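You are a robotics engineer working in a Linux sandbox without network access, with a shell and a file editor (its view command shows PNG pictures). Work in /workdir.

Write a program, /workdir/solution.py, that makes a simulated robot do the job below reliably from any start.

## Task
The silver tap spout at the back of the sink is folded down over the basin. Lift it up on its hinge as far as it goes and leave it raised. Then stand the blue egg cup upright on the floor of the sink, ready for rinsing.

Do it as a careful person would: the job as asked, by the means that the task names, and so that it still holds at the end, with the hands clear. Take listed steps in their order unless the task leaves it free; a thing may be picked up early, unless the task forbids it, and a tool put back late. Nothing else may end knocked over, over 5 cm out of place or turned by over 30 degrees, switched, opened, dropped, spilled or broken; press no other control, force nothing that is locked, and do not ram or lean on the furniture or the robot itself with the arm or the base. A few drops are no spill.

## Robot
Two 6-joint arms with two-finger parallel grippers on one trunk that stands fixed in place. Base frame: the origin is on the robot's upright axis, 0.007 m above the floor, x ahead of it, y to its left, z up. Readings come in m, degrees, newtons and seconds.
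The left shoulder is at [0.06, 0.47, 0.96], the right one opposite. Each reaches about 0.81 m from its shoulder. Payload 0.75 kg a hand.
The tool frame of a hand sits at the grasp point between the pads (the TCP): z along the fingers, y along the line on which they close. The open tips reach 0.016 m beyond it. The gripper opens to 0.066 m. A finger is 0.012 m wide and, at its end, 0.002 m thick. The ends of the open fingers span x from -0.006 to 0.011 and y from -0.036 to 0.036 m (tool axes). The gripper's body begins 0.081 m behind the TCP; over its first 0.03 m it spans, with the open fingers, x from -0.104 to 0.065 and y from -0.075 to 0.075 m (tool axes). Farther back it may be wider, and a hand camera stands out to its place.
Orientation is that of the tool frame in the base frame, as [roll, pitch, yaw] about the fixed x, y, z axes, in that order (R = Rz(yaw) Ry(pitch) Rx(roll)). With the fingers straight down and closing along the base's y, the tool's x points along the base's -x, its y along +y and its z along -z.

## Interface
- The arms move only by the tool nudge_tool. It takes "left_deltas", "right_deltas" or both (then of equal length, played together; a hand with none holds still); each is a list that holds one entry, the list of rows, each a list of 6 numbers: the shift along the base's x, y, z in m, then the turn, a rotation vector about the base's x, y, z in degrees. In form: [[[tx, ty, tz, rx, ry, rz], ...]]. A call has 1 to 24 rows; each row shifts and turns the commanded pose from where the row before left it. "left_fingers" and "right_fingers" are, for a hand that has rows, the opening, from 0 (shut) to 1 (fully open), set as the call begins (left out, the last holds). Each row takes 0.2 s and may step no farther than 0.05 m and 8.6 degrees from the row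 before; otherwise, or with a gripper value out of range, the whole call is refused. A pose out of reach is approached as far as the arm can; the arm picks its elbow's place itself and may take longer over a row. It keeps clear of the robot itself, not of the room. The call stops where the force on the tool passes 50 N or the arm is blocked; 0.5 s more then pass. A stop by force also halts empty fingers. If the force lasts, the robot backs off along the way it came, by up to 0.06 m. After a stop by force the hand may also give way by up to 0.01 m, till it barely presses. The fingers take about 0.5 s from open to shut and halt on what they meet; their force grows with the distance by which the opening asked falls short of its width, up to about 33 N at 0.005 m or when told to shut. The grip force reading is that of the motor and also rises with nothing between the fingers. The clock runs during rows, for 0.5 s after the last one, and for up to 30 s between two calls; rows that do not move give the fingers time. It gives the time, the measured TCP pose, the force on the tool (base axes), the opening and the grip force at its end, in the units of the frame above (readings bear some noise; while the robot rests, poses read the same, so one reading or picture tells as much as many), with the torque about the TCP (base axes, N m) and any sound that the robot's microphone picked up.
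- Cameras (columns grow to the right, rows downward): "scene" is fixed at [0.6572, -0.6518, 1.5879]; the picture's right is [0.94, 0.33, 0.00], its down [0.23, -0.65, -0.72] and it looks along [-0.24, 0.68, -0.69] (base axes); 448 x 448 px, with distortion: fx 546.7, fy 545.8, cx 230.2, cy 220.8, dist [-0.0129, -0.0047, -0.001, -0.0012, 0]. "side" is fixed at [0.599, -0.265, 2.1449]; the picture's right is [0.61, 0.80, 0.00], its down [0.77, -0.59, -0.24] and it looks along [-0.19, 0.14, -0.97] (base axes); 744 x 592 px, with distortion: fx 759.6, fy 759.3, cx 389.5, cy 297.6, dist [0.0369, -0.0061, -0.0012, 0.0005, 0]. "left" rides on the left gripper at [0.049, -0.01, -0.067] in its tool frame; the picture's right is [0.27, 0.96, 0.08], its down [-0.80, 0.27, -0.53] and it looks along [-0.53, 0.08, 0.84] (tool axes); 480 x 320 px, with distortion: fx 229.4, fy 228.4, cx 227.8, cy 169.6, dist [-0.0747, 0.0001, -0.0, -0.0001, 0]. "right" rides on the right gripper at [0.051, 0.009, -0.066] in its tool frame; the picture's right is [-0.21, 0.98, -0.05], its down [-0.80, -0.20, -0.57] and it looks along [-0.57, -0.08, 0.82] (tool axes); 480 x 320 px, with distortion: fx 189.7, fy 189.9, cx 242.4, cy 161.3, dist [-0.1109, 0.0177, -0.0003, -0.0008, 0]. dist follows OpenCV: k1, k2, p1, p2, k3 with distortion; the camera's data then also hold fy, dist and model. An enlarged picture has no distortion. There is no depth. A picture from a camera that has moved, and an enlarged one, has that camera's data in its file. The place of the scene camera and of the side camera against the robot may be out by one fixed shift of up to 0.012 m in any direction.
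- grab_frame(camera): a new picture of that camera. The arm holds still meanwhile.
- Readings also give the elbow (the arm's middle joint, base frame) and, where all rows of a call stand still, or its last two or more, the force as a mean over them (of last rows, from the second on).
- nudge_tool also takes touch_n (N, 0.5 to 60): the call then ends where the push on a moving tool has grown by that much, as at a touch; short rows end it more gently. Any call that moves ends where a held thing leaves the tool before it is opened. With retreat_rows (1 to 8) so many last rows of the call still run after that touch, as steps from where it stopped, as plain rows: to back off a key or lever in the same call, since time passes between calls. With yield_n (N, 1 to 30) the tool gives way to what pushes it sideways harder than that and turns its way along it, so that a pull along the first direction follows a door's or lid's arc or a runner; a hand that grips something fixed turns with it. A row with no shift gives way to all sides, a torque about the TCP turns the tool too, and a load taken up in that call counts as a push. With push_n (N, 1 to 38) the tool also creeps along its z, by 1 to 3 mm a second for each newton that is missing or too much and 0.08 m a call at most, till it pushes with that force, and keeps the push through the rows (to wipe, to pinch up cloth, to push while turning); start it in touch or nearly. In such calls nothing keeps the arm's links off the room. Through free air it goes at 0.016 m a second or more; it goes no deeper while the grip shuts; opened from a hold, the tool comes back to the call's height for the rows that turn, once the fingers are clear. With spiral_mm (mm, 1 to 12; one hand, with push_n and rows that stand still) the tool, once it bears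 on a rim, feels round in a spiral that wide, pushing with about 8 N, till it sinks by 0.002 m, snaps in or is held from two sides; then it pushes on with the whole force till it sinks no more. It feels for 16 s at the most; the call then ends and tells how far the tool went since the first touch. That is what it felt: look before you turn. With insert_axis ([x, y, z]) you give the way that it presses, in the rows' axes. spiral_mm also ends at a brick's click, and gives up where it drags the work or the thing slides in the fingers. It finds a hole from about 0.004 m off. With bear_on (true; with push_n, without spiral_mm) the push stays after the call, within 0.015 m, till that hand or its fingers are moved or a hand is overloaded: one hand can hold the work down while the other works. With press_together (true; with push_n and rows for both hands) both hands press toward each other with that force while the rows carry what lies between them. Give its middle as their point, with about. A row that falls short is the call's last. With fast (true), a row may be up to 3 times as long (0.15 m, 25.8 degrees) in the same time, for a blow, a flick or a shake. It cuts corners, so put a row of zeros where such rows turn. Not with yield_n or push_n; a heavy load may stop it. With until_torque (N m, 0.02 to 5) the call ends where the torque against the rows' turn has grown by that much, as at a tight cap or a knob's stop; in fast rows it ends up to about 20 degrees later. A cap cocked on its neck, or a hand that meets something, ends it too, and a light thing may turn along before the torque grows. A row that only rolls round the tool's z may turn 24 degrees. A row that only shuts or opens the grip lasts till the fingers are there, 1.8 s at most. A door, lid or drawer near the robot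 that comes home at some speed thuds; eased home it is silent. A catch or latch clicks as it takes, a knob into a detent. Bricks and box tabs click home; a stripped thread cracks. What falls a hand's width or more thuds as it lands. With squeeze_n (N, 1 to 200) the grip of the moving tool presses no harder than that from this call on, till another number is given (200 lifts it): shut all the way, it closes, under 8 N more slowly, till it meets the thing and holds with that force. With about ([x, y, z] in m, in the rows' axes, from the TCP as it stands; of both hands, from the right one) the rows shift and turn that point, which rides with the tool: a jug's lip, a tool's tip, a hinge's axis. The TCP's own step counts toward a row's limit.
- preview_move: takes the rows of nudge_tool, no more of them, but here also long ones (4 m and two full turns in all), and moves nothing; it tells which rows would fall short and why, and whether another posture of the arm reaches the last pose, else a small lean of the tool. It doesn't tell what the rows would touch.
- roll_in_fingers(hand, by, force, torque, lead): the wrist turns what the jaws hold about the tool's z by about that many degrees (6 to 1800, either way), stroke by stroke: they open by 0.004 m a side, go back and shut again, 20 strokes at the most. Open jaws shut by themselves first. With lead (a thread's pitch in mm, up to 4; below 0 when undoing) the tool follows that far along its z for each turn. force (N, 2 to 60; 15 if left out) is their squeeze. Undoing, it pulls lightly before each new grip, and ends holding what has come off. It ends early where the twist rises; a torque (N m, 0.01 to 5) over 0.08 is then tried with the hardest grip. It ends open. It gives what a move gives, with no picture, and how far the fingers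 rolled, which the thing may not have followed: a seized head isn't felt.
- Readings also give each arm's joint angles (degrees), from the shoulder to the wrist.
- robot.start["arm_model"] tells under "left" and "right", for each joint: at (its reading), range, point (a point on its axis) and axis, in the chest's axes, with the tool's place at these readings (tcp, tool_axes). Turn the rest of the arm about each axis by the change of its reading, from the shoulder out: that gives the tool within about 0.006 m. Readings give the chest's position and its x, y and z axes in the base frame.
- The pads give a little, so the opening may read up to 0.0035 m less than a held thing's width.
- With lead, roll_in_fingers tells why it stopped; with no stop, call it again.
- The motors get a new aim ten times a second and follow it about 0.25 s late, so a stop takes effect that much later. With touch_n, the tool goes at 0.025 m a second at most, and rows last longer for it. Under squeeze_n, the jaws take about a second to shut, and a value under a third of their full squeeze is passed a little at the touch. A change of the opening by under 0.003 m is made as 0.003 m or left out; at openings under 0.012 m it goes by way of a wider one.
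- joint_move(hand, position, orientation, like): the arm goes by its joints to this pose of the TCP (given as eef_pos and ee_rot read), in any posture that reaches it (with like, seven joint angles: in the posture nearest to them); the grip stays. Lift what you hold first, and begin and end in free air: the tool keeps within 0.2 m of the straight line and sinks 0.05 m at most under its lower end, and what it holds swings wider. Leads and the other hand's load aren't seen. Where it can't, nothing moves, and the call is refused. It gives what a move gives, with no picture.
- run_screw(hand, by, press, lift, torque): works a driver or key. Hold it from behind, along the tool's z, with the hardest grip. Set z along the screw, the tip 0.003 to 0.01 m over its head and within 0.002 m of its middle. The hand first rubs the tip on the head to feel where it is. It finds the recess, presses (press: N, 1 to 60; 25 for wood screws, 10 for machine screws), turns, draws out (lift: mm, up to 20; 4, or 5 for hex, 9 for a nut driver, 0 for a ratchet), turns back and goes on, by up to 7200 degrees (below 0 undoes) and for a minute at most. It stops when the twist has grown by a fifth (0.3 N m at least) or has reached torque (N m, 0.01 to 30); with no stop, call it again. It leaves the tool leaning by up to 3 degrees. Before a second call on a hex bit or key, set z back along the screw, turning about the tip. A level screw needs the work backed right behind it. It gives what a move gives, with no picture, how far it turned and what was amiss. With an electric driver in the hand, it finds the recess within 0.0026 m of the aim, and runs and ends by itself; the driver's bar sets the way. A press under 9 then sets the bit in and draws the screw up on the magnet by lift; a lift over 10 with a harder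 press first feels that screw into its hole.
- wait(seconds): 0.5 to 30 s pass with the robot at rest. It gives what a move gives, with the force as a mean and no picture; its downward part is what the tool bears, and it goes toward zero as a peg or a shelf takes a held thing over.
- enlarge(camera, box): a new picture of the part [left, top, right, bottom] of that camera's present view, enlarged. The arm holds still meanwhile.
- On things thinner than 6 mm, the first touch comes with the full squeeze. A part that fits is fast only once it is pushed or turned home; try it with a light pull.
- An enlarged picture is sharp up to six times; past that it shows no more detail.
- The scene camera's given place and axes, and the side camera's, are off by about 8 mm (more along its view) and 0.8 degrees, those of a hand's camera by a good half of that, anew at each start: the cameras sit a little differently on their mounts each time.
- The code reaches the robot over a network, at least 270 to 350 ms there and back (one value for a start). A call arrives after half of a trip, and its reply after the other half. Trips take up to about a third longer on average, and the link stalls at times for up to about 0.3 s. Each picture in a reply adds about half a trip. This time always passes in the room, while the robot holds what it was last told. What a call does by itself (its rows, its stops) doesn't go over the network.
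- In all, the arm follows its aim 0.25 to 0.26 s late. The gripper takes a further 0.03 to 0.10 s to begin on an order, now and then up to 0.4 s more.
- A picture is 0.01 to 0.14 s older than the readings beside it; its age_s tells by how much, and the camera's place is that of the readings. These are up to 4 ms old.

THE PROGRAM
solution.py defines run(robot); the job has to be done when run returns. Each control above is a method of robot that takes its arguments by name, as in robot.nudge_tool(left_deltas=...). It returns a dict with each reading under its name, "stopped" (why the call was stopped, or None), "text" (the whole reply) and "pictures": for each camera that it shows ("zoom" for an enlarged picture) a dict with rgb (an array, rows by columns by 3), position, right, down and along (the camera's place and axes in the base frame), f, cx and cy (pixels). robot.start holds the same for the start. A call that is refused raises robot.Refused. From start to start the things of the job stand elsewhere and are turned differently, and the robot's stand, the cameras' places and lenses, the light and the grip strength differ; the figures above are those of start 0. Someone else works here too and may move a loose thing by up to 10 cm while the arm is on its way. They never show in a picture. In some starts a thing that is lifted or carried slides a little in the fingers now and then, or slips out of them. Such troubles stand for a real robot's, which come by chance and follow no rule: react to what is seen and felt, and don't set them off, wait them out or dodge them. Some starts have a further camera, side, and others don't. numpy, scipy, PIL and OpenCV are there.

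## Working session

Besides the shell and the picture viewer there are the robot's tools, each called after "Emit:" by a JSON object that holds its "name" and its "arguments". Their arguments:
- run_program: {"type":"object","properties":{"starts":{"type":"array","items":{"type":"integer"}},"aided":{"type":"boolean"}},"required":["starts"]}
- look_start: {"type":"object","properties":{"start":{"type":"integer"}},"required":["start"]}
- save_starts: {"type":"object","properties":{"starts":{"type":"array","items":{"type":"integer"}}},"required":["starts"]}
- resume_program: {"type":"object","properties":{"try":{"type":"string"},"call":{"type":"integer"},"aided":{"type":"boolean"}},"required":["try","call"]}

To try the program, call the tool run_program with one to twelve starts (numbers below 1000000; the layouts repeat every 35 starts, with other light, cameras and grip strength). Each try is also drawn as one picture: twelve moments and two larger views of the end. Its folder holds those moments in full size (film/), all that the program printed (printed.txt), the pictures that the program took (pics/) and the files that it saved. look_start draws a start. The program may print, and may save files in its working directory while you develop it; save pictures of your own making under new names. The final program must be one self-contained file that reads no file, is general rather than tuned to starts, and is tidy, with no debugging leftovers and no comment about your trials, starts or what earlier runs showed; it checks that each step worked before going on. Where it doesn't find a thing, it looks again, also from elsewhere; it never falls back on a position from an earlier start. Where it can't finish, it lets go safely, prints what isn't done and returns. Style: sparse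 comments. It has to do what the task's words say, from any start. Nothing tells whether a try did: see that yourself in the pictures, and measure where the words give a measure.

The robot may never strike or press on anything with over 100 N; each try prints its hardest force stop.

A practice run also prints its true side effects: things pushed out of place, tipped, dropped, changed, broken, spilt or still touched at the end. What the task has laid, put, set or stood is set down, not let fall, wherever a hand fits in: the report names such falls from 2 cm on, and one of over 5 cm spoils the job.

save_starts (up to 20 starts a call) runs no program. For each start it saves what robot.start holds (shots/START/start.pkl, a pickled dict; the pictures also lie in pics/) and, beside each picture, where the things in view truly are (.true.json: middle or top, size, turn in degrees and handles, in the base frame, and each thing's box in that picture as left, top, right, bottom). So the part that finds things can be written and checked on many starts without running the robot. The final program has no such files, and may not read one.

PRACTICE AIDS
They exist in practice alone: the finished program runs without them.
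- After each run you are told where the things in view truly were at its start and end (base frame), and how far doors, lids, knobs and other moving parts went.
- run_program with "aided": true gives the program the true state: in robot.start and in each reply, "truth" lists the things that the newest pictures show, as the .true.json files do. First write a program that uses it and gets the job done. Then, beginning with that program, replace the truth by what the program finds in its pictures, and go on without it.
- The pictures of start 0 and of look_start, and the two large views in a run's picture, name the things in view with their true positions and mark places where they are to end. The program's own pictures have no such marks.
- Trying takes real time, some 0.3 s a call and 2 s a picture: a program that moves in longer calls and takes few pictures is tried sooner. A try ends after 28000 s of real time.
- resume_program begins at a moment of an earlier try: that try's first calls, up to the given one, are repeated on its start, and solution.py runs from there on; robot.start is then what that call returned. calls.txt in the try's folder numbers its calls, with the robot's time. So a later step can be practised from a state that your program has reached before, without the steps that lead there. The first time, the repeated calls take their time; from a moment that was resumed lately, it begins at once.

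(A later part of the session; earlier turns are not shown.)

Emit:
{"name": "run_program", "arguments": {"starts": [26,30,31,32,33,34,40,41,42,43]}}

```text
start 26: the program ran to its end; ended at 140 s after 85 calls; force stops 0; side effects: none; picture: runs/017_start26/film.png
truly, at the start (base frame, m): tap spout middle [0.593, -0.448, 0.896], turned to 52.0 degrees (shut 0.0, open 52.0); egg cup middle [0.307, -0.183, 0.901], turned -4.0 degrees; sink top [0.474, -0.403, 0.756], turned -97.0 degrees; left hob knob middle [0.44, 0.209, 0.869], turned to 0.0 degrees (shut 0.0, open 150.0); hand shower middle [0.652, -0.289, 0.923], turned -97.0 degrees; draining board middle [0.615, 0.483, 0.877], turned -96.0 degrees; tap knob middle [0.676, -0.529, 0.898], turned to -0.0 degrees (shut 0.0, open 90.0); plug chain middle [0.545, -0.469, 0.78]; sink plug middle [0.485, -0.409, 0.764], turned -122.0 degrees
truly, at the end (base frame, m): tap spout middle [0.628, -0.452, 0.97], turned to 0.0 degrees (shut 0.0, open 52.0); egg cup middle [0.479, -0.348, 0.785], turned 34.0 degrees; sink top [0.474, -0.403, 0.756], turned -97.0 degrees; left hob knob middle [0.44, 0.209, 0.869], turned to 0.0 degrees (shut 0.0, open 150.0)
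truly, parts that move: tap spout turns from 0 (shut) to 52 (open) degrees: 52 at the start, -0 to 52 on the way, 0 at the end; left hob knob turns from 0 (shut) to 150 (open) degrees: 0 at the start, 0 to 0 on the way, 0 at the end; tap knob turns from 0 (shut) to 90 (open) degrees: -0 at the start, -0 to -0 on the way, -0 at the end; right igniter button slides from 0 (shut) to 3 (open) mm: -0 at the start, -0 to -0 on the way, -0 at the end; right hob knob turns from 0 (shut) to 150 (open) degrees: 0 at the start, 0 to 0 on the way, 0 at the end; cutlery drawer slides from 0 (shut) to 310 (open) mm: 0 at the start, 0 to 0 on the way, 0 at the end; shower valve knob turns from 0 (shut) to 90 (open) degrees: 0 at the start, 0 to 0 on the way, 0 at the end; upper sink cupboard door turns from 0 (shut) to 100 (open) degrees: 0 at the start, 0 to 0 on the way, 0 at the end
Done: the spout is raised and the egg cup stands in the sink.

start 30: the program ran to its end; ended at 137 s after 81 calls; force stops 0; side effects: none; picture: runs/017_start30/film.png
truly, at the start (base frame, m): tap spout middle [0.651, -0.217, 0.897], turned to 52.0 degrees (shut 0.0, open 52.0); egg cup middle [0.335, 0.002, 0.904], turned 116.0 degrees; sink top [0.526, -0.198, 0.757], turned -84.0 degrees; left igniter button middle [0.377, 0.43, 0.87], slid to -0.0 (shut 0.0, open 0.003); left hob knob middle [0.362, 0.392, 0.87], turned to 0.0 degrees (shut 0.0, open 150.0); wire clip middle [0.465, 0.378, 0.866], turned -84.0 degrees; pan support middle [0.521, 0.32, 0.895], turned -84.0 degrees; draining board middle [0.475, 0.697, 0.878], turned -84.0 degrees; right hob knob middle [0.379, 0.218, 0.87], turned to 0.0 degrees (shut 0.0, open 150.0); right igniter button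 middle [0.401, 0.185, 0.87], slid to -0.0 (shut 0.0, open 0.003); plug chain middle [0.613, -0.242, 0.78]; tap knob middle [0.749, -0.278, 0.899], turned to -0.0 degrees (shut 0.0, open 90.0); sink plug middle [0.537, -0.202, 0.765], turned -109.0 degrees
truly, at the end (base frame, m): tap spout middle [0.686, -0.213, 0.971], turned to 0.0 degrees (shut 0.0, open 52.0); egg cup middle [0.545, -0.138, 0.788], turned 125.0 degrees; sink top [0.526, -0.198, 0.757], turned -84.0 degrees; left hob knob middle [0.362, 0.392, 0.87], turned to 0.0 degrees (shut 0.0, open 150.0); left igniter button middle [0.377, 0.43, 0.87], slid to -0.0 (shut 0.0, open 0.003); wire clip middle [0.465, 0.378, 0.866], turned -84.0 degrees; right hob knob middle [0.379, 0.218, 0.87], turned to 0.0 degrees (shut 0.0, open 150.0); pan support middle [0.521, 0.32, 0.895], turned -84.0 degrees; draining board middle [0.475, 0.697, 0.878], turned -84.0 degrees; right igniter button middle [0.401, 0.185, 0.87], slid to -0.0 (shut 0.0, open 0.003)
truly, parts that move: tap spout turns from 0 (shut) to 52 (open) degrees: 52 at the start, -0 to 52 on the way, 0 at the end; left igniter button slides from 0 (shut) to 3 (open) mm: -0 at the start, -0 to -0 on the way, -0 at the end; left hob knob turns from 0 (shut) to 150 (open) degrees: 0 at the start, 0 to 0 on the way, 0 at the end; right hob knob turns from 0 (shut) to 150 (open) degrees: 0 at the start, 0 to 0 on the way, 0 at the end; right igniter button slides from 0 (shut) to 3 (open) mm: -0 at the start, -0 to -0 on the way, -0 at the end; tap knob turns from 0 (shut) to 90 (open) degrees: -0 at the start, -0 to -0 on the way, -0 at the end; cutlery drawer slides from 0 (shut) to 310 (open) mm: 0 at the start, 0 to 0 on the way, 0 at the end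; shower valve knob turns from 0 (shut) to 90 (open) degrees: 0 at the start, 0 to 0 on the way, 0 at the end
Done: the spout is raised and the egg cup stands in the sink.

start 31: the program ran to its end; ended at 144 s after 82 calls; force stops 0; side effects: none; picture: runs/017_start31/film.png
truly, at the start (base frame, m): tap spout middle [0.648, -0.109, 0.894], turned to 52.0 degrees (shut 0.0, open 52.0); egg cup middle [0.373, 0.139, 0.902], turned -167.0 degrees; sink top [0.522, -0.092, 0.754], turned -83.0 degrees; right igniter button middle [0.391, 0.288, 0.866], slid to -0.0 (shut 0.0, open 0.003); right hob knob middle [0.368, 0.321, 0.867], turned to 0.0 degrees (shut 0.0, open 150.0); hand shower middle [0.668, 0.059, 0.921], turned -83.0 degrees; pan support middle [0.508, 0.426, 0.892], turned -83.0 degrees
truly, at the end (base frame, m): tap spout middle [0.683, -0.105, 0.968], turned to 0.0 degrees (shut 0.0, open 52.0); egg cup middle [0.504, -0.033, 0.787], turned -151.0 degrees; sink top [0.522, -0.092, 0.754], turned -83.0 degrees; left hob knob middle [0.348, 0.495, 0.867], turned to 0.0 degrees (shut 0.0, open 150.0); left igniter button middle [0.362, 0.532, 0.866], slid to -0.0 (shut 0.0, open 0.003); right hob knob middle [0.368, 0.321, 0.867], turned to 0.0 degrees (shut 0.0, open 150.0); wire clip middle [0.451, 0.482, 0.863], turned -83.0 degrees; right igniter button middle [0.391, 0.288, 0.866], slid to -0.0 (shut 0.0, open 0.003); pan support middle [0.508, 0.426, 0.892], turned -83.0 degrees
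truly, parts that move: tap spout turns from 0 (shut) to 52 (open) degrees: 52 at the start, -0 to 52 on the way, 0 at the end; right igniter button slides from 0 (shut) to 3 (open) mm: -0 at the start, -0 to -0 on the way, -0 at the end; right hob knob turns from 0 (shut) to 150 (open) degrees: 0 at the start, 0 to 0 on the way, 0 at the end; left hob knob turns from 0 (shut) to 150 (open) degrees: 0 at the start, 0 to 0 on the way, 0 at the end; left igniter button slides from 0 (shut) to 3 (open) mm: -0 at the start, -0 to -0 on the way, -0 at the end; cutlery drawer slides from 0 (shut) to 310 (open) mm: 0 at the start, 0 to 0 on the way, 0 at the end; tap knob turns from 0 (shut) to 90 (open) degrees: -0 at the start, -0 to -0 on the way, -0 at the end; shower valve knob turns from 0 (shut) to 90 (open) degrees: 0 at the start, 0 to 0 on the way, 0 at the end
Done: the spout is raised and the egg cup stands in the sink.

start 32: the program ran to its end; ended at 135 s after 81 calls; force stops 0; side effects: none; picture: runs/017_start32/film.png
truly, at the start (base frame, m): tap spout middle [0.672, -0.217, 0.9], turned to 52.0 degrees (shut 0.0, open 52.0); egg cup middle [0.419, 0.027, 0.909], turned -127.0 degrees; sink top [0.546, -0.198, 0.76], turned -84.0 degrees; right igniter button middle [0.421, 0.185, 0.873], slid to -0.0 (shut 0.0, open 0.003); right hob knob middle [0.399, 0.218, 0.874], turned to 0.0 degrees (shut 0.0, open 150.0); sink plug middle [0.558, -0.202, 0.769], turned -109.0 degrees; plug chain middle [0.629, -0.247, 0.784]; pan support middle [0.541, 0.32, 0.899], turned -84.0 degrees; left hob knob middle [0.381, 0.392, 0.874], turned to 0.0 degrees (shut 0.0, open 150.0); tap knob middle [0.77, -0.278, 0.903], turned to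 -0.0 degrees (shut 0.0, open 90.0); wire clip middle [0.484, 0.378, 0.87], turned -84.0 degrees; hand shower middle [0.695, -0.048, 0.928], turned -84.0 degrees; left igniter button middle [0.396, 0.429, 0.873], slid to -0.0 (shut 0.0, open 0.003); cutlery drawer middle [0.494, -0.215, 0.679], slid to 0.0 (shut 0.0, open 0.31)
truly, at the end (base frame, m): tap spout middle [0.707, -0.213, 0.975], turned to 0.0 degrees (shut 0.0, open 52.0); egg cup middle [0.542, -0.139, 0.793], turned -106.0 degrees; sink top [0.546, -0.198, 0.76], turned -84.0 degrees; left hob knob middle [0.381, 0.392, 0.874], turned to 0.0 degrees (shut 0.0, open 150.0); left igniter button middle [0.396, 0.429, 0.873], slid to -0.0 (shut 0.0, open 0.003); wire clip middle [0.484, 0.378, 0.87], turned -84.0 degrees; right hob knob middle [0.399, 0.218, 0.874], turned to 0.0 degrees (shut 0.0, open 150.0); draining board middle [0.479, 0.695, 0.882], turned -84.0 degrees; pan support middle [0.541, 0.32, 0.899], turned -84.0 degrees; right igniter button middle [0.421, 0.185, 0.873], slid to -0.0 (shut 0.0, open 0.003)
truly, parts that move: tap spout turns from 0 (shut) to 52 (open) degrees: 52 at the start, -0 to 52 on the way, 0 at the end; right igniter button slides from 0 (shut) to 3 (open) mm: -0 at the start, -0 to -0 on the way, -0 at the end; right hob knob turns from 0 (shut) to 150 (open) degrees: 0 at the start, 0 to 0 on the way, 0 at the end; left hob knob turns from 0 (shut) to 150 (open) degrees: 0 at the start, 0 to 0 on the way, 0 at the end; tap knob turns from 0 (shut) to 90 (open) degrees: -0 at the start, -0 to -0 on the way, -0 at the end; left igniter button slides from 0 (shut) to 3 (open) mm: -0 at the start, -0 to -0 on the way, -0 at the end; cutlery drawer slides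 from 0 (shut) to 310 (open) mm: 0 at the start, 0 to 0 on the way, 0 at the end; shower valve knob turns from 0 (shut) to 90 (open) degrees: 0 at the start, 0 to 0 on the way, 0 at the end
Done: the spout is raised and the egg cup stands in the sink.

start 33: the program ran to its end; ended at 147 s after 81 calls; force stops 0; side effects: none; picture: runs/017_start33/film.png
truly, at the start (base frame, m): tap spout middle [0.659, -0.163, 0.891], turned to 52.0 degrees (shut 0.0, open 52.0); egg cup middle [0.335, 0.11, 0.897], turned 139.0 degrees; sink top [0.535, -0.138, 0.751], turned -87.0 degrees; right igniter button middle [0.428, 0.25, 0.864], slid to -0.0 (shut 0.0, open 0.003); right hob knob middle [0.408, 0.284, 0.864], turned to 0.0 degrees (shut 0.0, open 150.0); sink plug middle [0.546, -0.143, 0.76], turned -112.0 degrees; hand shower middle [0.69, 0.004, 0.919], turned -87.0 degrees; plug chain middle [0.618, -0.185, 0.775]; cutlery drawer middle [0.482, -0.153, 0.67], slid to 0.0 (shut 0.0, open 0.31); pan support middle [0.554, 0.38, 0.889], turned -87.0 degrees
truly, at the end (base frame, m): tap spout middle [0.695, -0.161, 0.965], turned to 0.0 degrees (shut 0.0, open 52.0); egg cup middle [0.538, -0.076, 0.781], turned 141.0 degrees; sink top [0.535, -0.138, 0.751], turned -87.0 degrees; left hob knob middle [0.399, 0.459, 0.864], turned to 0.0 degrees (shut 0.0, open 150.0); left igniter button middle [0.415, 0.495, 0.864], slid to -0.0 (shut 0.0, open 0.003); right hob knob middle [0.408, 0.284, 0.864], turned to 0.0 degrees (shut 0.0, open 150.0); wire clip middle [0.501, 0.439, 0.86], turned -87.0 degrees; right igniter button middle [0.428, 0.25, 0.864], slid to -0.0 (shut 0.0, open 0.003); pan support middle [0.554, 0.38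, 0.889], turned -87.0 degrees
truly, parts that move: tap spout turns from 0 (shut) to 52 (open) degrees: 52 at the start, -0 to 52 on the way, 0 at the end; right igniter button slides from 0 (shut) to 3 (open) mm: -0 at the start, -0 to -0 on the way, -0 at the end; right hob knob turns from 0 (shut) to 150 (open) degrees: 0 at the start, 0 to 0 on the way, 0 at the end; cutlery drawer slides from 0 (shut) to 310 (open) mm: 0 at the start, 0 to 0 on the way, 0 at the end; left hob knob turns from 0 (shut) to 150 (open) degrees: 0 at the start, 0 to 0 on the way, 0 at the end; left igniter button slides from 0 (shut) to 3 (open) mm: -0 at the start, -0 to -0 on the way, -0 at the end; tap knob turns from 0 (shut) to 90 (open) degrees: -0 at the start, -0 to -0 on the way, -0 at the end; shower valve knob turns from 0 (shut) to 90 (open) degrees: 0 at the start, 0 to 0 on the way, 0 at the end
Done: the spout is raised and the egg cup stands in the sink.

start 34: the program ran to its end; ended at 141 s after 80 calls; force stops 0; side effects: none; picture: runs/017_start34/film.png
truly, at the start (base frame, m): tap spout middle [0.639, -0.093, 0.896], turned to 52.0 degrees (shut 0.0, open 52.0); egg cup middle [0.305, 0.1, 0.903], turned 135.0 degrees; sink top [0.513, -0.075, 0.756], turned -84.0 degrees; right igniter button middle [0.386, 0.307, 0.869], slid to -0.0 (shut 0.0, open 0.003); right hob knob middle [0.365, 0.341, 0.869], turned to 0.0 degrees (shut 0.0, open 150.0); hand shower middle [0.661, 0.075, 0.924], turned -84.0 degrees; sink plug middle [0.524, -0.078, 0.765], turned -109.0 degrees; pan support middle [0.506, 0.444, 0.894], turned -84.0 degrees; plug chain middle [0.596, -0.124, 0.78]
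truly, at the end (base frame, m): tap spout middle [0.674, -0.089, 0.97], turned to 0.0 degrees (shut 0.0, open 52.0); egg cup middle [0.51, -0.012, 0.787], turned 135.0 degrees; sink top [0.513, -0.075, 0.756], turned -84.0 degrees; left hob knob middle [0.346, 0.515, 0.869], turned to 0.0 degrees (shut 0.0, open 150.0); left igniter button middle [0.361, 0.552, 0.869], slid to -0.0 (shut 0.0, open 0.003); right hob knob middle [0.365, 0.341, 0.869], turned to 0.0 degrees (shut 0.0, open 150.0); wire clip middle [0.449, 0.501, 0.866], turned -84.0 degrees; right igniter button middle [0.386, 0.307, 0.869], slid to -0.0 (shut 0.0, open 0.003); pan support middle [0.506, 0.444, 0.894], turned -84.0 degrees
truly, parts that move: tap spout turns from 0 (shut) to 52 (open) degrees: 52 at the start, -0 to 52 on the way, 0 at the end; right igniter button slides from 0 (shut) to 3 (open) mm: -0 at the start, -0 to -0 on the way, -0 at the end; right hob knob turns from 0 (shut) to 150 (open) degrees: 0 at the start, 0 to 0 on the way, 0 at the end; left hob knob turns from 0 (shut) to 150 (open) degrees: 0 at the start, 0 to 0 on the way, 0 at the end; left igniter button slides from 0 (shut) to 3 (open) mm: -0 at the start, -0 to -0 on the way, -0 at the end; cutlery drawer slides from 0 (shut) to 310 (open) mm: 0 at the start, 0 to 0 on the way, 0 at the end; shower valve knob turns from 0 (shut) to 90 (open) degrees: 0 at the start, 0 to 0 on the way, 0 at the end; tap knob turns from 0 (shut) to 90 (open) degrees: -0 at the start, -0 to -0 on the way, -0 at the end
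Done: the spout is raised and the egg cup stands in the sink.

start 40: the program ran to its end; ended at 139 s after 81 calls; force stops 0; side effects: none; picture: runs/017_start40/film.png
truly, at the start (base frame, m): tap spout middle [0.665, -0.108, 0.892], turned to 52.0 degrees (shut 0.0, open 52.0); egg cup middle [0.373, 0.142, 0.9], turned -130.0 degrees; sink top [0.54, -0.085, 0.752], turned -86.0 degrees; right igniter button middle [0.427, 0.301, 0.865], slid to -0.0 (shut 0.0, open 0.003); right hob knob middle [0.406, 0.335, 0.865], turned to 0.0 degrees (shut 0.0, open 150.0); sink plug middle [0.551, -0.09, 0.761], turned -111.0 degrees; hand shower middle [0.693, 0.059, 0.92], turned -86.0 degrees; plug chain middle [0.626, -0.132, 0.776]
truly, at the end (base frame, m): tap spout middle [0.7, -0.106, 0.966], turned to -0.0 degrees (shut 0.0, open 52.0); egg cup middle [0.538, -0.003, 0.784], turned -119.0 degrees; sink top [0.54, -0.085, 0.752], turned -86.0 degrees; left hob knob middle [0.394, 0.509, 0.865], turned to 0.0 degrees (shut 0.0, open 150.0); left igniter button middle [0.409, 0.546, 0.865], slid to -0.0 (shut 0.0, open 0.003); right hob knob middle [0.406, 0.335, 0.865], turned to 0.0 degrees (shut 0.0, open 150.0); right igniter button middle [0.427, 0.301, 0.865], slid to -0.0 (shut 0.0, open 0.003); wire clip middle [0.496, 0.491, 0.862], turned -86.0 degrees; pan support middle [0.55, 0.433, 0.89], turned -86.0 degrees
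truly, parts that move: tap spout turns from 0 (shut) to 52 (open) degrees: 52 at the start, -0 to 52 on the way, -0 at the end; right igniter button slides from 0 (shut) to 3 (open) mm: -0 at the start, -0 to -0 on the way, -0 at the end; right hob knob turns from 0 (shut) to 150 (open) degrees: 0 at the start, 0 to 0 on the way, 0 at the end; left hob knob turns from 0 (shut) to 150 (open) degrees: 0 at the start, 0 to 0 on the way, 0 at the end; left igniter button slides from 0 (shut) to 3 (open) mm: -0 at the start, -0 to -0 on the way, -0 at the end; cutlery drawer slides from 0 (shut) to 310 (open) mm: 0 at the start, 0 to 0 on the way, 0 at the end; shower valve knob turns from 0 (shut) to 90 (open) degrees: 0 at the start, 0 to 0 on the way, 0 at the end; tap knob turns from 0 (shut) to 90 (open) degrees: -0 at the start, -0 to -0 on the way, -0 at the end
Done: the spout is raised and the egg cup stands in the sink.

start 41: the program ran to its end; ended at 139 s after 83 calls; force stops 0; side effects: none; picture: runs/017_start41/film.png
truly, at the start (base frame, m): tap spout middle [0.688, -0.22, 0.884], turned to 52.0 degrees (shut 0.0, open 52.0); egg cup middle [0.424, 0.093, 0.892], turned 119.0 degrees; sink top [0.569, -0.174, 0.744], turned -96.0 degrees; right igniter button middle [0.528, 0.226, 0.857], slid to -0.0 (shut 0.0, open 0.003); right hob knob middle [0.514, 0.263, 0.857], turned to 0.0 degrees (shut 0.0, open 150.0); sink plug middle [0.58, -0.181, 0.753], turned -121.0 degrees; plug chain middle [0.64, -0.24, 0.768]
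truly, at the end (base frame, m): tap spout middle [0.723, -0.224, 0.958], turned to 0.0 degrees (shut 0.0, open 52.0); egg cup middle [0.641, -0.138, 0.776], turned 80.0 degrees; sink top [0.569, -0.174, 0.744], turned -96.0 degrees; left hob knob middle [0.534, 0.437, 0.857], turned to 0.0 degrees (shut 0.0, open 150.0)
truly, parts that move: tap spout turns from 0 (shut) to 52 (open) degrees: 52 at the start, -0 to 52 on the way, 0 at the end; right igniter button slides from 0 (shut) to 3 (open) mm: -0 at the start, -0 to -0 on the way, -0 at the end; right hob knob turns from 0 (shut) to 150 (open) degrees: 0 at the start, 0 to 0 on the way, 0 at the end; left hob knob turns from 0 (shut) to 150 (open) degrees: 0 at the start, 0 to 0 on the way, 0 at the end; cutlery drawer slides from 0 (shut) to 310 (open) mm: 0 at the start, 0 to 0 on the way, 0 at the end; tap knob turns from 0 (shut) to 90 (open) degrees: -0 at the start, -0 to -0 on the way, -0 at the end; shower valve knob turns from 0 (shut) to 90 (open) degrees: 0 at the start, 0 to 0 on the way, 0 at the end; upper sink cupboard door turns from 0 (shut) to 100 (open) degrees: 0 at the start, 0 to 0 on the way, 0 at the end
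Done: the spout is raised and the egg cup stands in the sink.

start 42: the program ran to its end; ended at 146 s after 81 calls; force stops 0; side effects: none; picture: runs/017_start42/film.png
truly, at the start (base frame, m): tap spout middle [0.653, -0.201, 0.898], turned to 52.0 degrees (shut 0.0, open 52.0); egg cup middle [0.366, 0.061, 0.903], turned -78.0 degrees; sink top [0.53, -0.167, 0.758], turned -91.0 degrees; right igniter button middle [0.453, 0.228, 0.871], slid to -0.0 (shut 0.0, open 0.003); right hob knob middle [0.436, 0.264, 0.871], turned to 0.0 degrees (shut 0.0, open 150.0); sink plug middle [0.541, -0.172, 0.766], turned -116.0 degrees; plug chain middle [0.612, -0.221, 0.782]; hand shower middle [0.696, -0.037, 0.925], turned -91.0 degrees; cutlery drawer middle [0.476, -0.178, 0.677], slid to 0.0 (shut 0.0, open 0.31); tap knob middle [0.743, -0.274, 0.901], turned to -0.0 degrees (shut 0.0, open 90.0)
truly, at the end (base frame, m): tap spout middle [0.688, -0.202, 0.972], turned to 0.0 degrees (shut 0.0, open 52.0); egg cup middle [0.595, -0.128, 0.787], turned -133.0 degrees; sink top [0.53, -0.167, 0.758], turned -91.0 degrees; left hob knob middle [0.439, 0.439, 0.871], turned to 0.0 degrees (shut 0.0, open 150.0); left igniter button middle [0.458, 0.474, 0.871], slid to -0.0 (shut 0.0, open 0.003); right hob knob middle [0.436, 0.264, 0.871], turned to 0.0 degrees (shut 0.0, open 150.0); wire clip middle [0.54, 0.411, 0.867], turned -91.0 degrees; right igniter button middle [0.453, 0.228, 0.871], slid to -0.0 (shut 0.0, open 0.003)
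truly, parts that move: tap spout turns from 0 (shut) to 52 (open) degrees: 52 at the start, -0 to 52 on the way, 0 at the end; right igniter button slides from 0 (shut) to 3 (open) mm: -0 at the start, -0 to -0 on the way, -0 at the end; right hob knob turns from 0 (shut) to 150 (open) degrees: 0 at the start, 0 to 0 on the way, 0 at the end; cutlery drawer slides from 0 (shut) to 310 (open) mm: 0 at the start, 0 to 0 on the way, 0 at the end; tap knob turns from 0 (shut) to 90 (open) degrees: -0 at the start, -0 to -0 on the way, -0 at the end; left hob knob turns from 0 (shut) to 150 (open) degrees: 0 at the start, 0 to 0 on the way, 0 at the end; left igniter button slides from 0 (shut) to 3 (open) mm: -0 at the start, -0 to -0 on the way, -0 at the end; shower valve knob turns from 0 (shut) to 90 (open) degrees: 0 at the start, 0 to 0 on the way, 0 at the end
Done: the spout is raised and the egg cup stands in the sink.

start 43: the program ran to its end; ended at 140 s after 82 calls; force stops 0; side effects: none; picture: runs/017_start43/film.png
truly, at the start (base frame, m): tap spout middle [0.727, -0.206, 0.887], turned to 52.0 degrees (shut 0.0, open 52.0); egg cup middle [0.424, 0.067, 0.892], turned -25.0 degrees; sink top [0.604, -0.173, 0.747], turned -90.0 degrees; right igniter button middle [0.522, 0.22, 0.859], slid to -0.0 (shut 0.0, open 0.003); right hob knob middle [0.504, 0.256, 0.86], turned to 0.0 degrees (shut 0.0, open 150.0)
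truly, at the end (base frame, m): tap spout middle [0.763, -0.206, 0.961], turned to 0.0 degrees (shut 0.0, open 52.0); egg cup middle [0.61, -0.111, 0.776], turned -18.0 degrees; sink top [0.604, -0.173, 0.747], turned -90.0 degrees
truly, parts that move: tap spout turns from 0 (shut) to 52 (open) degrees: 52 at the start, -0 to 52 on the way, 0 at the end; right igniter button slides from 0 (shut) to 3 (open) mm: -0 at the start, -0 to -0 on the way, -0 at the end; right hob knob turns from 0 (shut) to 150 (open) degrees: 0 at the start, 0 to 0 on the way, 0 at the end; cutlery drawer slides from 0 (shut) to 310 (open) mm: 0 at the start, 0 to 0 on the way, 0 at the end; left hob knob turns from 0 (shut) to 150 (open) degrees: 0 at the start, 0 to 0 on the way, 0 at the end; shower valve knob turns from 0 (shut) to 90 (open) degrees: 0 at the start, 0 to 0 on the way, 0 at the end; tap knob turns from 0 (shut) to 90 (open) degrees: -0 at the start, -0 to -0 on the way, -0 at the end; upper sink cupboard door turns from 0 (shut) to 100 (open) degrees: 0 at the start, 0 to 0 on the way, 0 at the end
Done: the spout is raised and the egg cup stands in the sink.
```

```bash
cd /workdir; python3 sum.py 017
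```

```text
26 | ok | seen -4,51,51 | arc 22 f5 end 49 | grasp 1.01 | near 0.89 | held 25°95 25°96 25°95 | low -12.0
30 | ok | seen -2,51,51 | arc 20 f4 end 48 | grasp 1.07 | near 0.9 | held 30°97 28°98 28°97 | low 2.7 | leftx1
31 | ok | seen -4,51,51 | arc 18 f4 end 47 | grasp 1.11 | near 0.9 | held 48°96 47°98 48°98 | low -0.2
32 | ok | seen -3,52,52 | arc 21 f4 end 49 | grasp 1.1 | near 0.87 | held 37°96 36°97 37°97 | low 3.5
33 | ok | seen -1,53,53 | arc 20 f3 end 48 | grasp 1.1 | near 0.89 | held 41°95 39°96 39°97 | low 1.1 | leftx1
34 | ok | seen -2,52,52 | arc 17 f5 end 47 | grasp 1.09 | near 0.88 | held 41°93 36°95 37°95 | low 0.9
40 | ok | seen -2,52,52 | arc 19 f5 end 48 | grasp 1.11 | near 0.91 | held 47°97 46°99 46°99 | low 2.0 | leftx1
41 | ok | seen -2,52,52 | arc 16 f4 end 46 | grasp 1.08 | near 0.87 | held 45°92 45°96 46°96 | low -0.1 | leftx1
42 | ok | seen -1,51,51 | arc 19 f3 end 48 | grasp 1.08 | near 0.89 | held 45°96 28°93 25°94 25°93 | low 4.7
43 | ok | seen -3,52,52 | arc 19 f4 end 47 | grasp 1.09 | near 0.9 | held 42°96 41°98 42°98 | low 0.2 | leftx1
```

```bash
cd /workdir && ls && wc -l src/*.py && cat build.sh
```

```text
__pycache__
an1.pkl
an1.py
an2.py
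an3.py
an4.py
an5.py
an6.py
arc2.py
arcn.sh
arcs.py
arcsum.sh
brief.sh
build.sh
bundle.pkl
bundle.py
cams.pkl
collect.py
core.py
cupshape.py
dev.py
devlog.py
edit.py
errs.py
exp1.py
exp2.py
exp3.py
exp4.py
explore_common.py
far.py
fingers.pkl
fingers.py
fingers2.pkl
fingers2.py
geo.py
lags.npy
lags.py
lags2.py
lib0.py
off.py
pics
pics.py
poses.npy
posture.pkl
posture.py
replay.py
runs
seq.py
shots
solution.py
src
src_v1
src_v2
start0
stiff.py
stiff2.py
sum.py
t.py
t10.py
tq.py
tracks
trk.py
v
   67 src/a_geom.py
  138 src/b_view.py
  126 src/c_sink.py
   73 src/d_room.py
  152 src/e_cup.py
  211 src/f_arm.py
  137 src/g_plan.py
  300 src/h_job.py
 1204 total
#!/bin/sh
# build.sh dev [extra.py] | build.sh final
cd /workdir
if [ "$1" = final ]; then cat src/*.py | grep -v '#DEV' > solution.py; else cat src/*.py $2 devlog.py > solution.py; fi
python3 -m py_compile solution.py && wc -l solution.py
```

```bash
cd /workdir && cat src/h_job.py
```

```text
# ---------------------------------------------------------------- the job

LOOKOUTS = np.array([[35, 5], [-40, 5], [10, 35], [-30, 35], [0, 15], [50, 25], [-15, -10], [-55, 20]]) * DEG
SPOUT_SIGHT = 4.5 * DEG


class Job(Planner):
    def __init__(self, robot):
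        self.robot, self.cameras, self.shape = robot, {}, Cup(pose())
        sink = self.find_sink()
        self.left, self.right = Arm(robot, "left", sink), Arm(robot, "right", sink)
        super().__init__([self.right, self.left])

    def picture(self, camera):
        return View(self.robot.grab_frame(camera=camera)["pictures"][camera])

    def find_sink(self):
        pictures, places = self.robot.start["pictures"], []
        for camera in [name for name in ("scene", "side") if name in pictures]:
            found = find_sink(View(pictures[camera])) or find_sink(self.picture(camera))
            if found:
                places.append(found[0])
                self.cameras[camera] = found[1]
        if not places:
            raise Stuck("no camera shows the sink")
        return np.mean(places, 0)

    def placed(self, view, camera):
        """A fixed camera's view in the sink's frame, without the parts that the arms may hide."""
        view, hidden = view.at(self.cameras[camera].T), np.zeros(view.shade.shape, np.uint8)
        for arm in self.arms:
            centres, radii = arm.balls(arm.now)
            for uv, radius in zip(view.project(centres).astype(int), radii * view.scale(centres)):
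                cv2.circle(hidden, uv.tolist(), int(radius), 1, -1)
        view.clear = hidden == 0
        return view

    def overviews(self):
        return [self.placed(self.picture(camera), camera) for camera in self.cameras]

    def close_ups(self, point, reach):
        views = []
        for camera, view in self.cameras.items():
            uv, half = view.project(point), reach * view.scale(point)
            if view.inside(uv):
                box = np.clip([uv - half, uv + half], 0, view.size - 1).astype(int).ravel().tolist()
                views.append(self.placed(View(self.robot.enlarge(camera=camera, box=box)["pictures"]["zoom"]), camera))
        return views

    def tour(self, arm, points):
        """Views of the points from the hand's camera, each from another side."""
        for swing, tilt in LOOKOUTS:
            T = self.lookout(arm, points, swing, tilt)
            if T is not None and self.travel(arm, T):
                yield arm.look()

    def calibrate(self, arm):
        views, readings = [], []
        for view in self.tour(arm, LINES[LINES[:, 0] < 0.05]):
            views.append(view)
            readings.append(arm.readings)
            if len(views) >= 4:
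                arm.calibrate(views, readings)
            if arm.calibrated:
                return
        raise Stuck(f"the {arm.side} hand's camera doesn't find the sink")

    def prepare(self):
        self.cup = self.cup_from_afar()
        self.tuck(self.left)
        self.calibrate(self.right)

    # ---- the spout

    def see_spout(self):
        """Finds the spout and gives the angle that it lacks of being fully raised."""
        views = self.close_ups(along_spout(SPOUT_TRAVEL / 2, 0.1), 0.13)
        angle = find_spout(views) if views else None
        tour = self.tour(self.right, np.array([along_spout(a, SPOUT_LENGTH) for a in (0, SPOUT_TRAVEL)]))
        while angle is None:
            views.append(next(tour, None))
            if views[-1] is None:
                raise Stuck("no camera shows the spout")
            angle = find_spout(views)
        note('spout seen', angle / DEG, len(views))  #DEV
        self.spout = float(np.clip(angle, 0, SPOUT_TRAVEL))
        return SPOUT_TRAVEL - self.spout

    def swing_spout(self, arm):
        """Lifts the spout's tip along its arc with as much force as it takes; True once it stands at its stop."""
        def about_hinge():
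            x, y, z = apply(arm.now, CRADLE) - HINGE
            return np.array([np.arctan2(z, -x), np.hypot(x, z), y])

        axes, track, force, stalls = arm.now[:3, :3], np.r_[SPOUT_LENGTH + 0.003, about_hinge()[2]], 2.0, 0
        for _ in range(90):
            angle, (radius, aside) = about_hinge()[0], 0.7 * about_hinge()[1:] + 0.3 * track
            step = np.clip((SPOUT_TRAVEL - angle) / 2 - 3 * DEG, DEG, 4 * DEG)
            target = along_spout(angle + step, radius) + aside * Y
            push = force * unit(np.cross(Y, target - HINGE))
            arm.press(pose(arm.now[:3, 3], axes), target - apply(arm.now, CRADLE), push)
            share = (about_hinge()[0] - angle) / step
            stalls = stalls + 1 if share * step < 0.25 * DEG else 0
            note(f'  arc {about_hinge()[0] / DEG:.1f} f {force:.0f}', arm.read('ft_force'), arm.read('grip_width'), *(about_hinge()[1:] * 1e3).round(1), true_spout(self.robot))  #DEV
            force = np.clip(force + 2.5 * (1 - max(share, 0)), 0, 32)
            if angle > SPOUT_TRAVEL - 12 * DEG and stalls >= (2 if norm(arm.read("ft_force")) > 38 else 4):
                return True
            if stalls > 14 or angle > SPOUT_TRAVEL + 3 * DEG:
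                break
        return False

    def raise_spout(self):
        arm, stops_felt = self.right, 0
        self.see_spout()
        for aside in 0, 0.005, -0.005, 0:
            below = shifted(self.below_spout(arm), aside * Y)
            self.travel(arm, backed(below, 0.06))
            arm.grip(CRADLE_OPENING)
            if arm.settle(backed(below, 0.06), 0.004):
                if arm.straight(below, 0.006) and arm.settle(below, 0.003):
                    stops_felt += self.swing_spout(arm)
                arm.relax()
                arm.straight(backed(arm.now, 0.06))
            arm.grip(FULL_OPENING)
            self.spout = SPOUT_TRAVEL
            self.tuck(arm)
            if self.see_spout() < stops_felt * SPOUT_SIGHT:
                return
        if self.see_spout() > SPOUT_SIGHT:
            raise Stuck("the spout doesn't come up to its stop")

    # ---- the egg cup

    def search(self, views):
        return best_of(search_cup(view, self.shape) for view in views)

    def cup_from_afar(self):
        overlap, cup = self.search(self.overviews())
        if overlap < 0.2:
            return None
        views = self.close_ups(cup.centre, 0.08)
        overlap, cup = self.search(views)
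        if overlap < FAIR_MATCH:
            return None
        views = [view for view in views if cup.overlap(view) > 0.5]
        cup = fit_cup(views, cup, [0.005, 0.005, 0.002], [0.01, 0.01, 0.1], 0.05)
        note('cup afar', round(overlap, 2), cup.centre, cup.axis.round(2), cup.radius * 2, cup.height)  #DEV
        if cup.lean < 10 * DEG:
            self.shape = cup
        return cup

    def find_cup(self, arm):
        self.cup = self.cup_from_afar()
        if self.cup is None:
            self.tuck(arm)
            self.cup = self.cup_from_afar()
        if self.cup is None:
            worktop = grid(np.arange(-0.2, 0.2, 0.05), [0.2, 0.28], [0.15])
            for view in itertools.chain(self.tour(arm, np.vstack([FLOOR[::4], worktop])), self.tour(arm, worktop)):
                overlap, cup = self.search([view])
                if overlap > FAIR_MATCH:
                    self.cup = cup
                    return
            raise Stuck("no camera shows the egg cup")

    def see_cup(self, arm):
        """Looks at the cup from close by and gives how far it is from where it was thought to be."""
        view, before = arm.look(), self.cup
        overlap, cup = track_cup(view, before, [0.02, 0.02, 0.2])
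        if abs(cup.bottom() - ground_under(cup.centre)) > 0.025:
            overlap = 0.0
        if overlap < GOOD_MATCH:
            overlap, cup = best_of([(overlap, cup), search_cup(view, self.shape)])
        self.cup = cup if overlap > FAIR_MATCH else None
        note('cup near', self.cup and (round(overlap, 2), cup.centre, cup.axis.round(2), ((cup.centre - before.centre) * 1e3).round(1)))  #DEV
        return cup.apart(before) if self.cup else np.inf

    def see_held(self, arm):
        """Finds how the cup sits in the fingers; False if it has left them."""
        if arm.read("grip_width") < 0.012:
            return False
        view, found = arm.look().at(arm.mount), [(FAIR_MATCH, self.held)]
        for swing in np.array([0, -25, 25, -50, 50, -80, 80]) * DEG:
            if best_of(found)[0] < GOOD_MATCH:
                found.append(track_cup(view, self.held.at(pose(axes=about(Y, swing)) @ self.held.T), 0.3))
        self.held = best_of(found)[1]
        note('held', arm.read('grip_width'), round(best_of(found)[0], 2), (self.held.centre * 1e3).round(1), round(np.arctan2(-self.held.axis[0], -self.held.axis[2]) / DEG), round(self.held.axis[1], 2))  #DEV
        return True

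    def pick_up(self, arm):
        worth, grasp = self.grasp(arm)
        note('grasp', round(worth, 2), grasp is not None and grasp[:3, 2].round(2))  #DEV
        if worth <= 0:
            raise Stuck("the egg cup is out of reach")
        reach = grasp[:3, 3] - self.cup.centre
        self.travel(arm, backed(grasp, STANDOFF))
        if not arm.settle(backed(grasp, STANDOFF), 0.01):
            return False
        for back, within in (0.05, 0.003), (0.0, 0.002), (0.0, 0.0025):
            if self.see_cup(arm) > (0.025 if back else 0.01):
                return False
            grasp = pose(self.cup.centre + reach, grasp[:3, :3])
            goal = backed(grasp, back)
            if apart(arm.now, goal) > within and not (arm.straight(goal, 0.008) and arm.settle(goal, within)):
                return False
        cup, self.cup = self.cup, None
        if not 1.4 * cup.radius < arm.grip(0) < 2.2 * cup.radius:
            return False
        self.held = cup.at(inv(arm.now) @ cup.T)
        arm.straight(shifted(arm.now, 0.028 * Z), 0.007)
        return self.see_held(arm)

    def lower(self, arm):
        """Lowers the held cup till the ground takes it."""
        start, heights = arm.now, [arm.now[2, 3]]
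        for depth in np.arange(22) * 0.003:
            arm.press(shifted(start, -depth * Z), -0.003 * Z, np.zeros(3))
            heights.append(arm.now[2, 3])
            cup = self.held.at(arm.now @ self.held.T)
            note(f'  lower {cup.bottom() * 1e3:.1f}', arm.read('ft_force'))  #DEV
            gap = cup.bottom() - ground_under(cup.centre)
            steps = 3 if gap < 0.006 else 6
            stalled = len(heights) > steps and heights[-1 - steps] - heights[-1] < 0.002
            if stalled or gap < -0.012 or arm.read("grip_width") < 0.012:
                break
        arm.relax()

    def set_down(self, arm):
        def ready(height):
            return self.held.apart(planned) < 0.007 and apart(arm.now, shifted(goal, height * Z)) < 0.015

        for _ in range(7):
            planned, (worth, goal) = self.held, self.stand(arm, self.held)
            note('stand', round(worth, 2), goal[:3, 3], goal[:3, 2].round(2))  #DEV
            if worth <= 0:
                break
            self.travel(arm, shifted(goal, 0.035 * Z), 0.02)
            if self.see_held(arm) and ready(0.035):
                arm.straight(shifted(goal, 0.011 * Z), 0.006)
                if self.see_held(arm) and ready(0.011):
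                    return self.lower(arm)
            if arm.read("grip_width") < 0.012:
                return
        raise Stuck("the egg cup can't be brought to the sink's floor")

    def let_go(self, arm):
        """Opens the hand and backs off; then looks at the cup, if it was held."""
        cup = self.held.at(arm.now @ self.held.T) if self.held and arm.read("grip_width") > 0.012 else None
        self.held = None
        arm.grip(FULL_OPENING)
        arm.straight(backed(arm.now, 0.07), 0.007)
        if cup:
            self.cup = cup.at(pose(cup.centre))
            self.see_cup(arm)

    def stand_cup(self):
        arm, self.cup = self.right, None
        for _ in range(9):
            if self.cup is None:
                self.find_cup(arm)
            if self.cup.lean < 8 * DEG and abs(self.cup.bottom()) < 0.012 and off_basin_floor(self.cup.centre) < 0:
                return
            if self.pick_up(arm):
                self.set_down(arm)
            self.let_go(arm)
        raise Stuck("the egg cup doesn't stand")

    def finish(self):
        self.tuck(self.right)
        if self.see_spout() > 2 * SPOUT_SIGHT:
            self.raise_spout()

    def withdraw(self):
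        """Sets down what the hand still holds and takes the arm out of the way."""
        try:
            if self.held:
                self.lower(self.right)
                self.let_go(self.right)
            self.tuck(self.right)
        except (Stuck, self.robot.Refused) as reason:
            print(f"The arm stays where it is, because {reason}.")


def run(robot):
    job, left_to_do = None, ["raise the spout", "stand the egg cup in the sink"]
    try:
        job = Job(robot)
        job.prepare()
        job.raise_spout()
        left_to_do.pop(0)
        job.stand_cup()
        left_to_do = ["leave the spout raised"]
        job.finish()
        print("Done: the spout is raised and the egg cup stands in the sink.")
    except (Stuck, robot.Refused) as reason:
        print(f"Not done: {' and '.join(left_to_do)}, because {reason}.")
    if job:
        job.withdraw()
```

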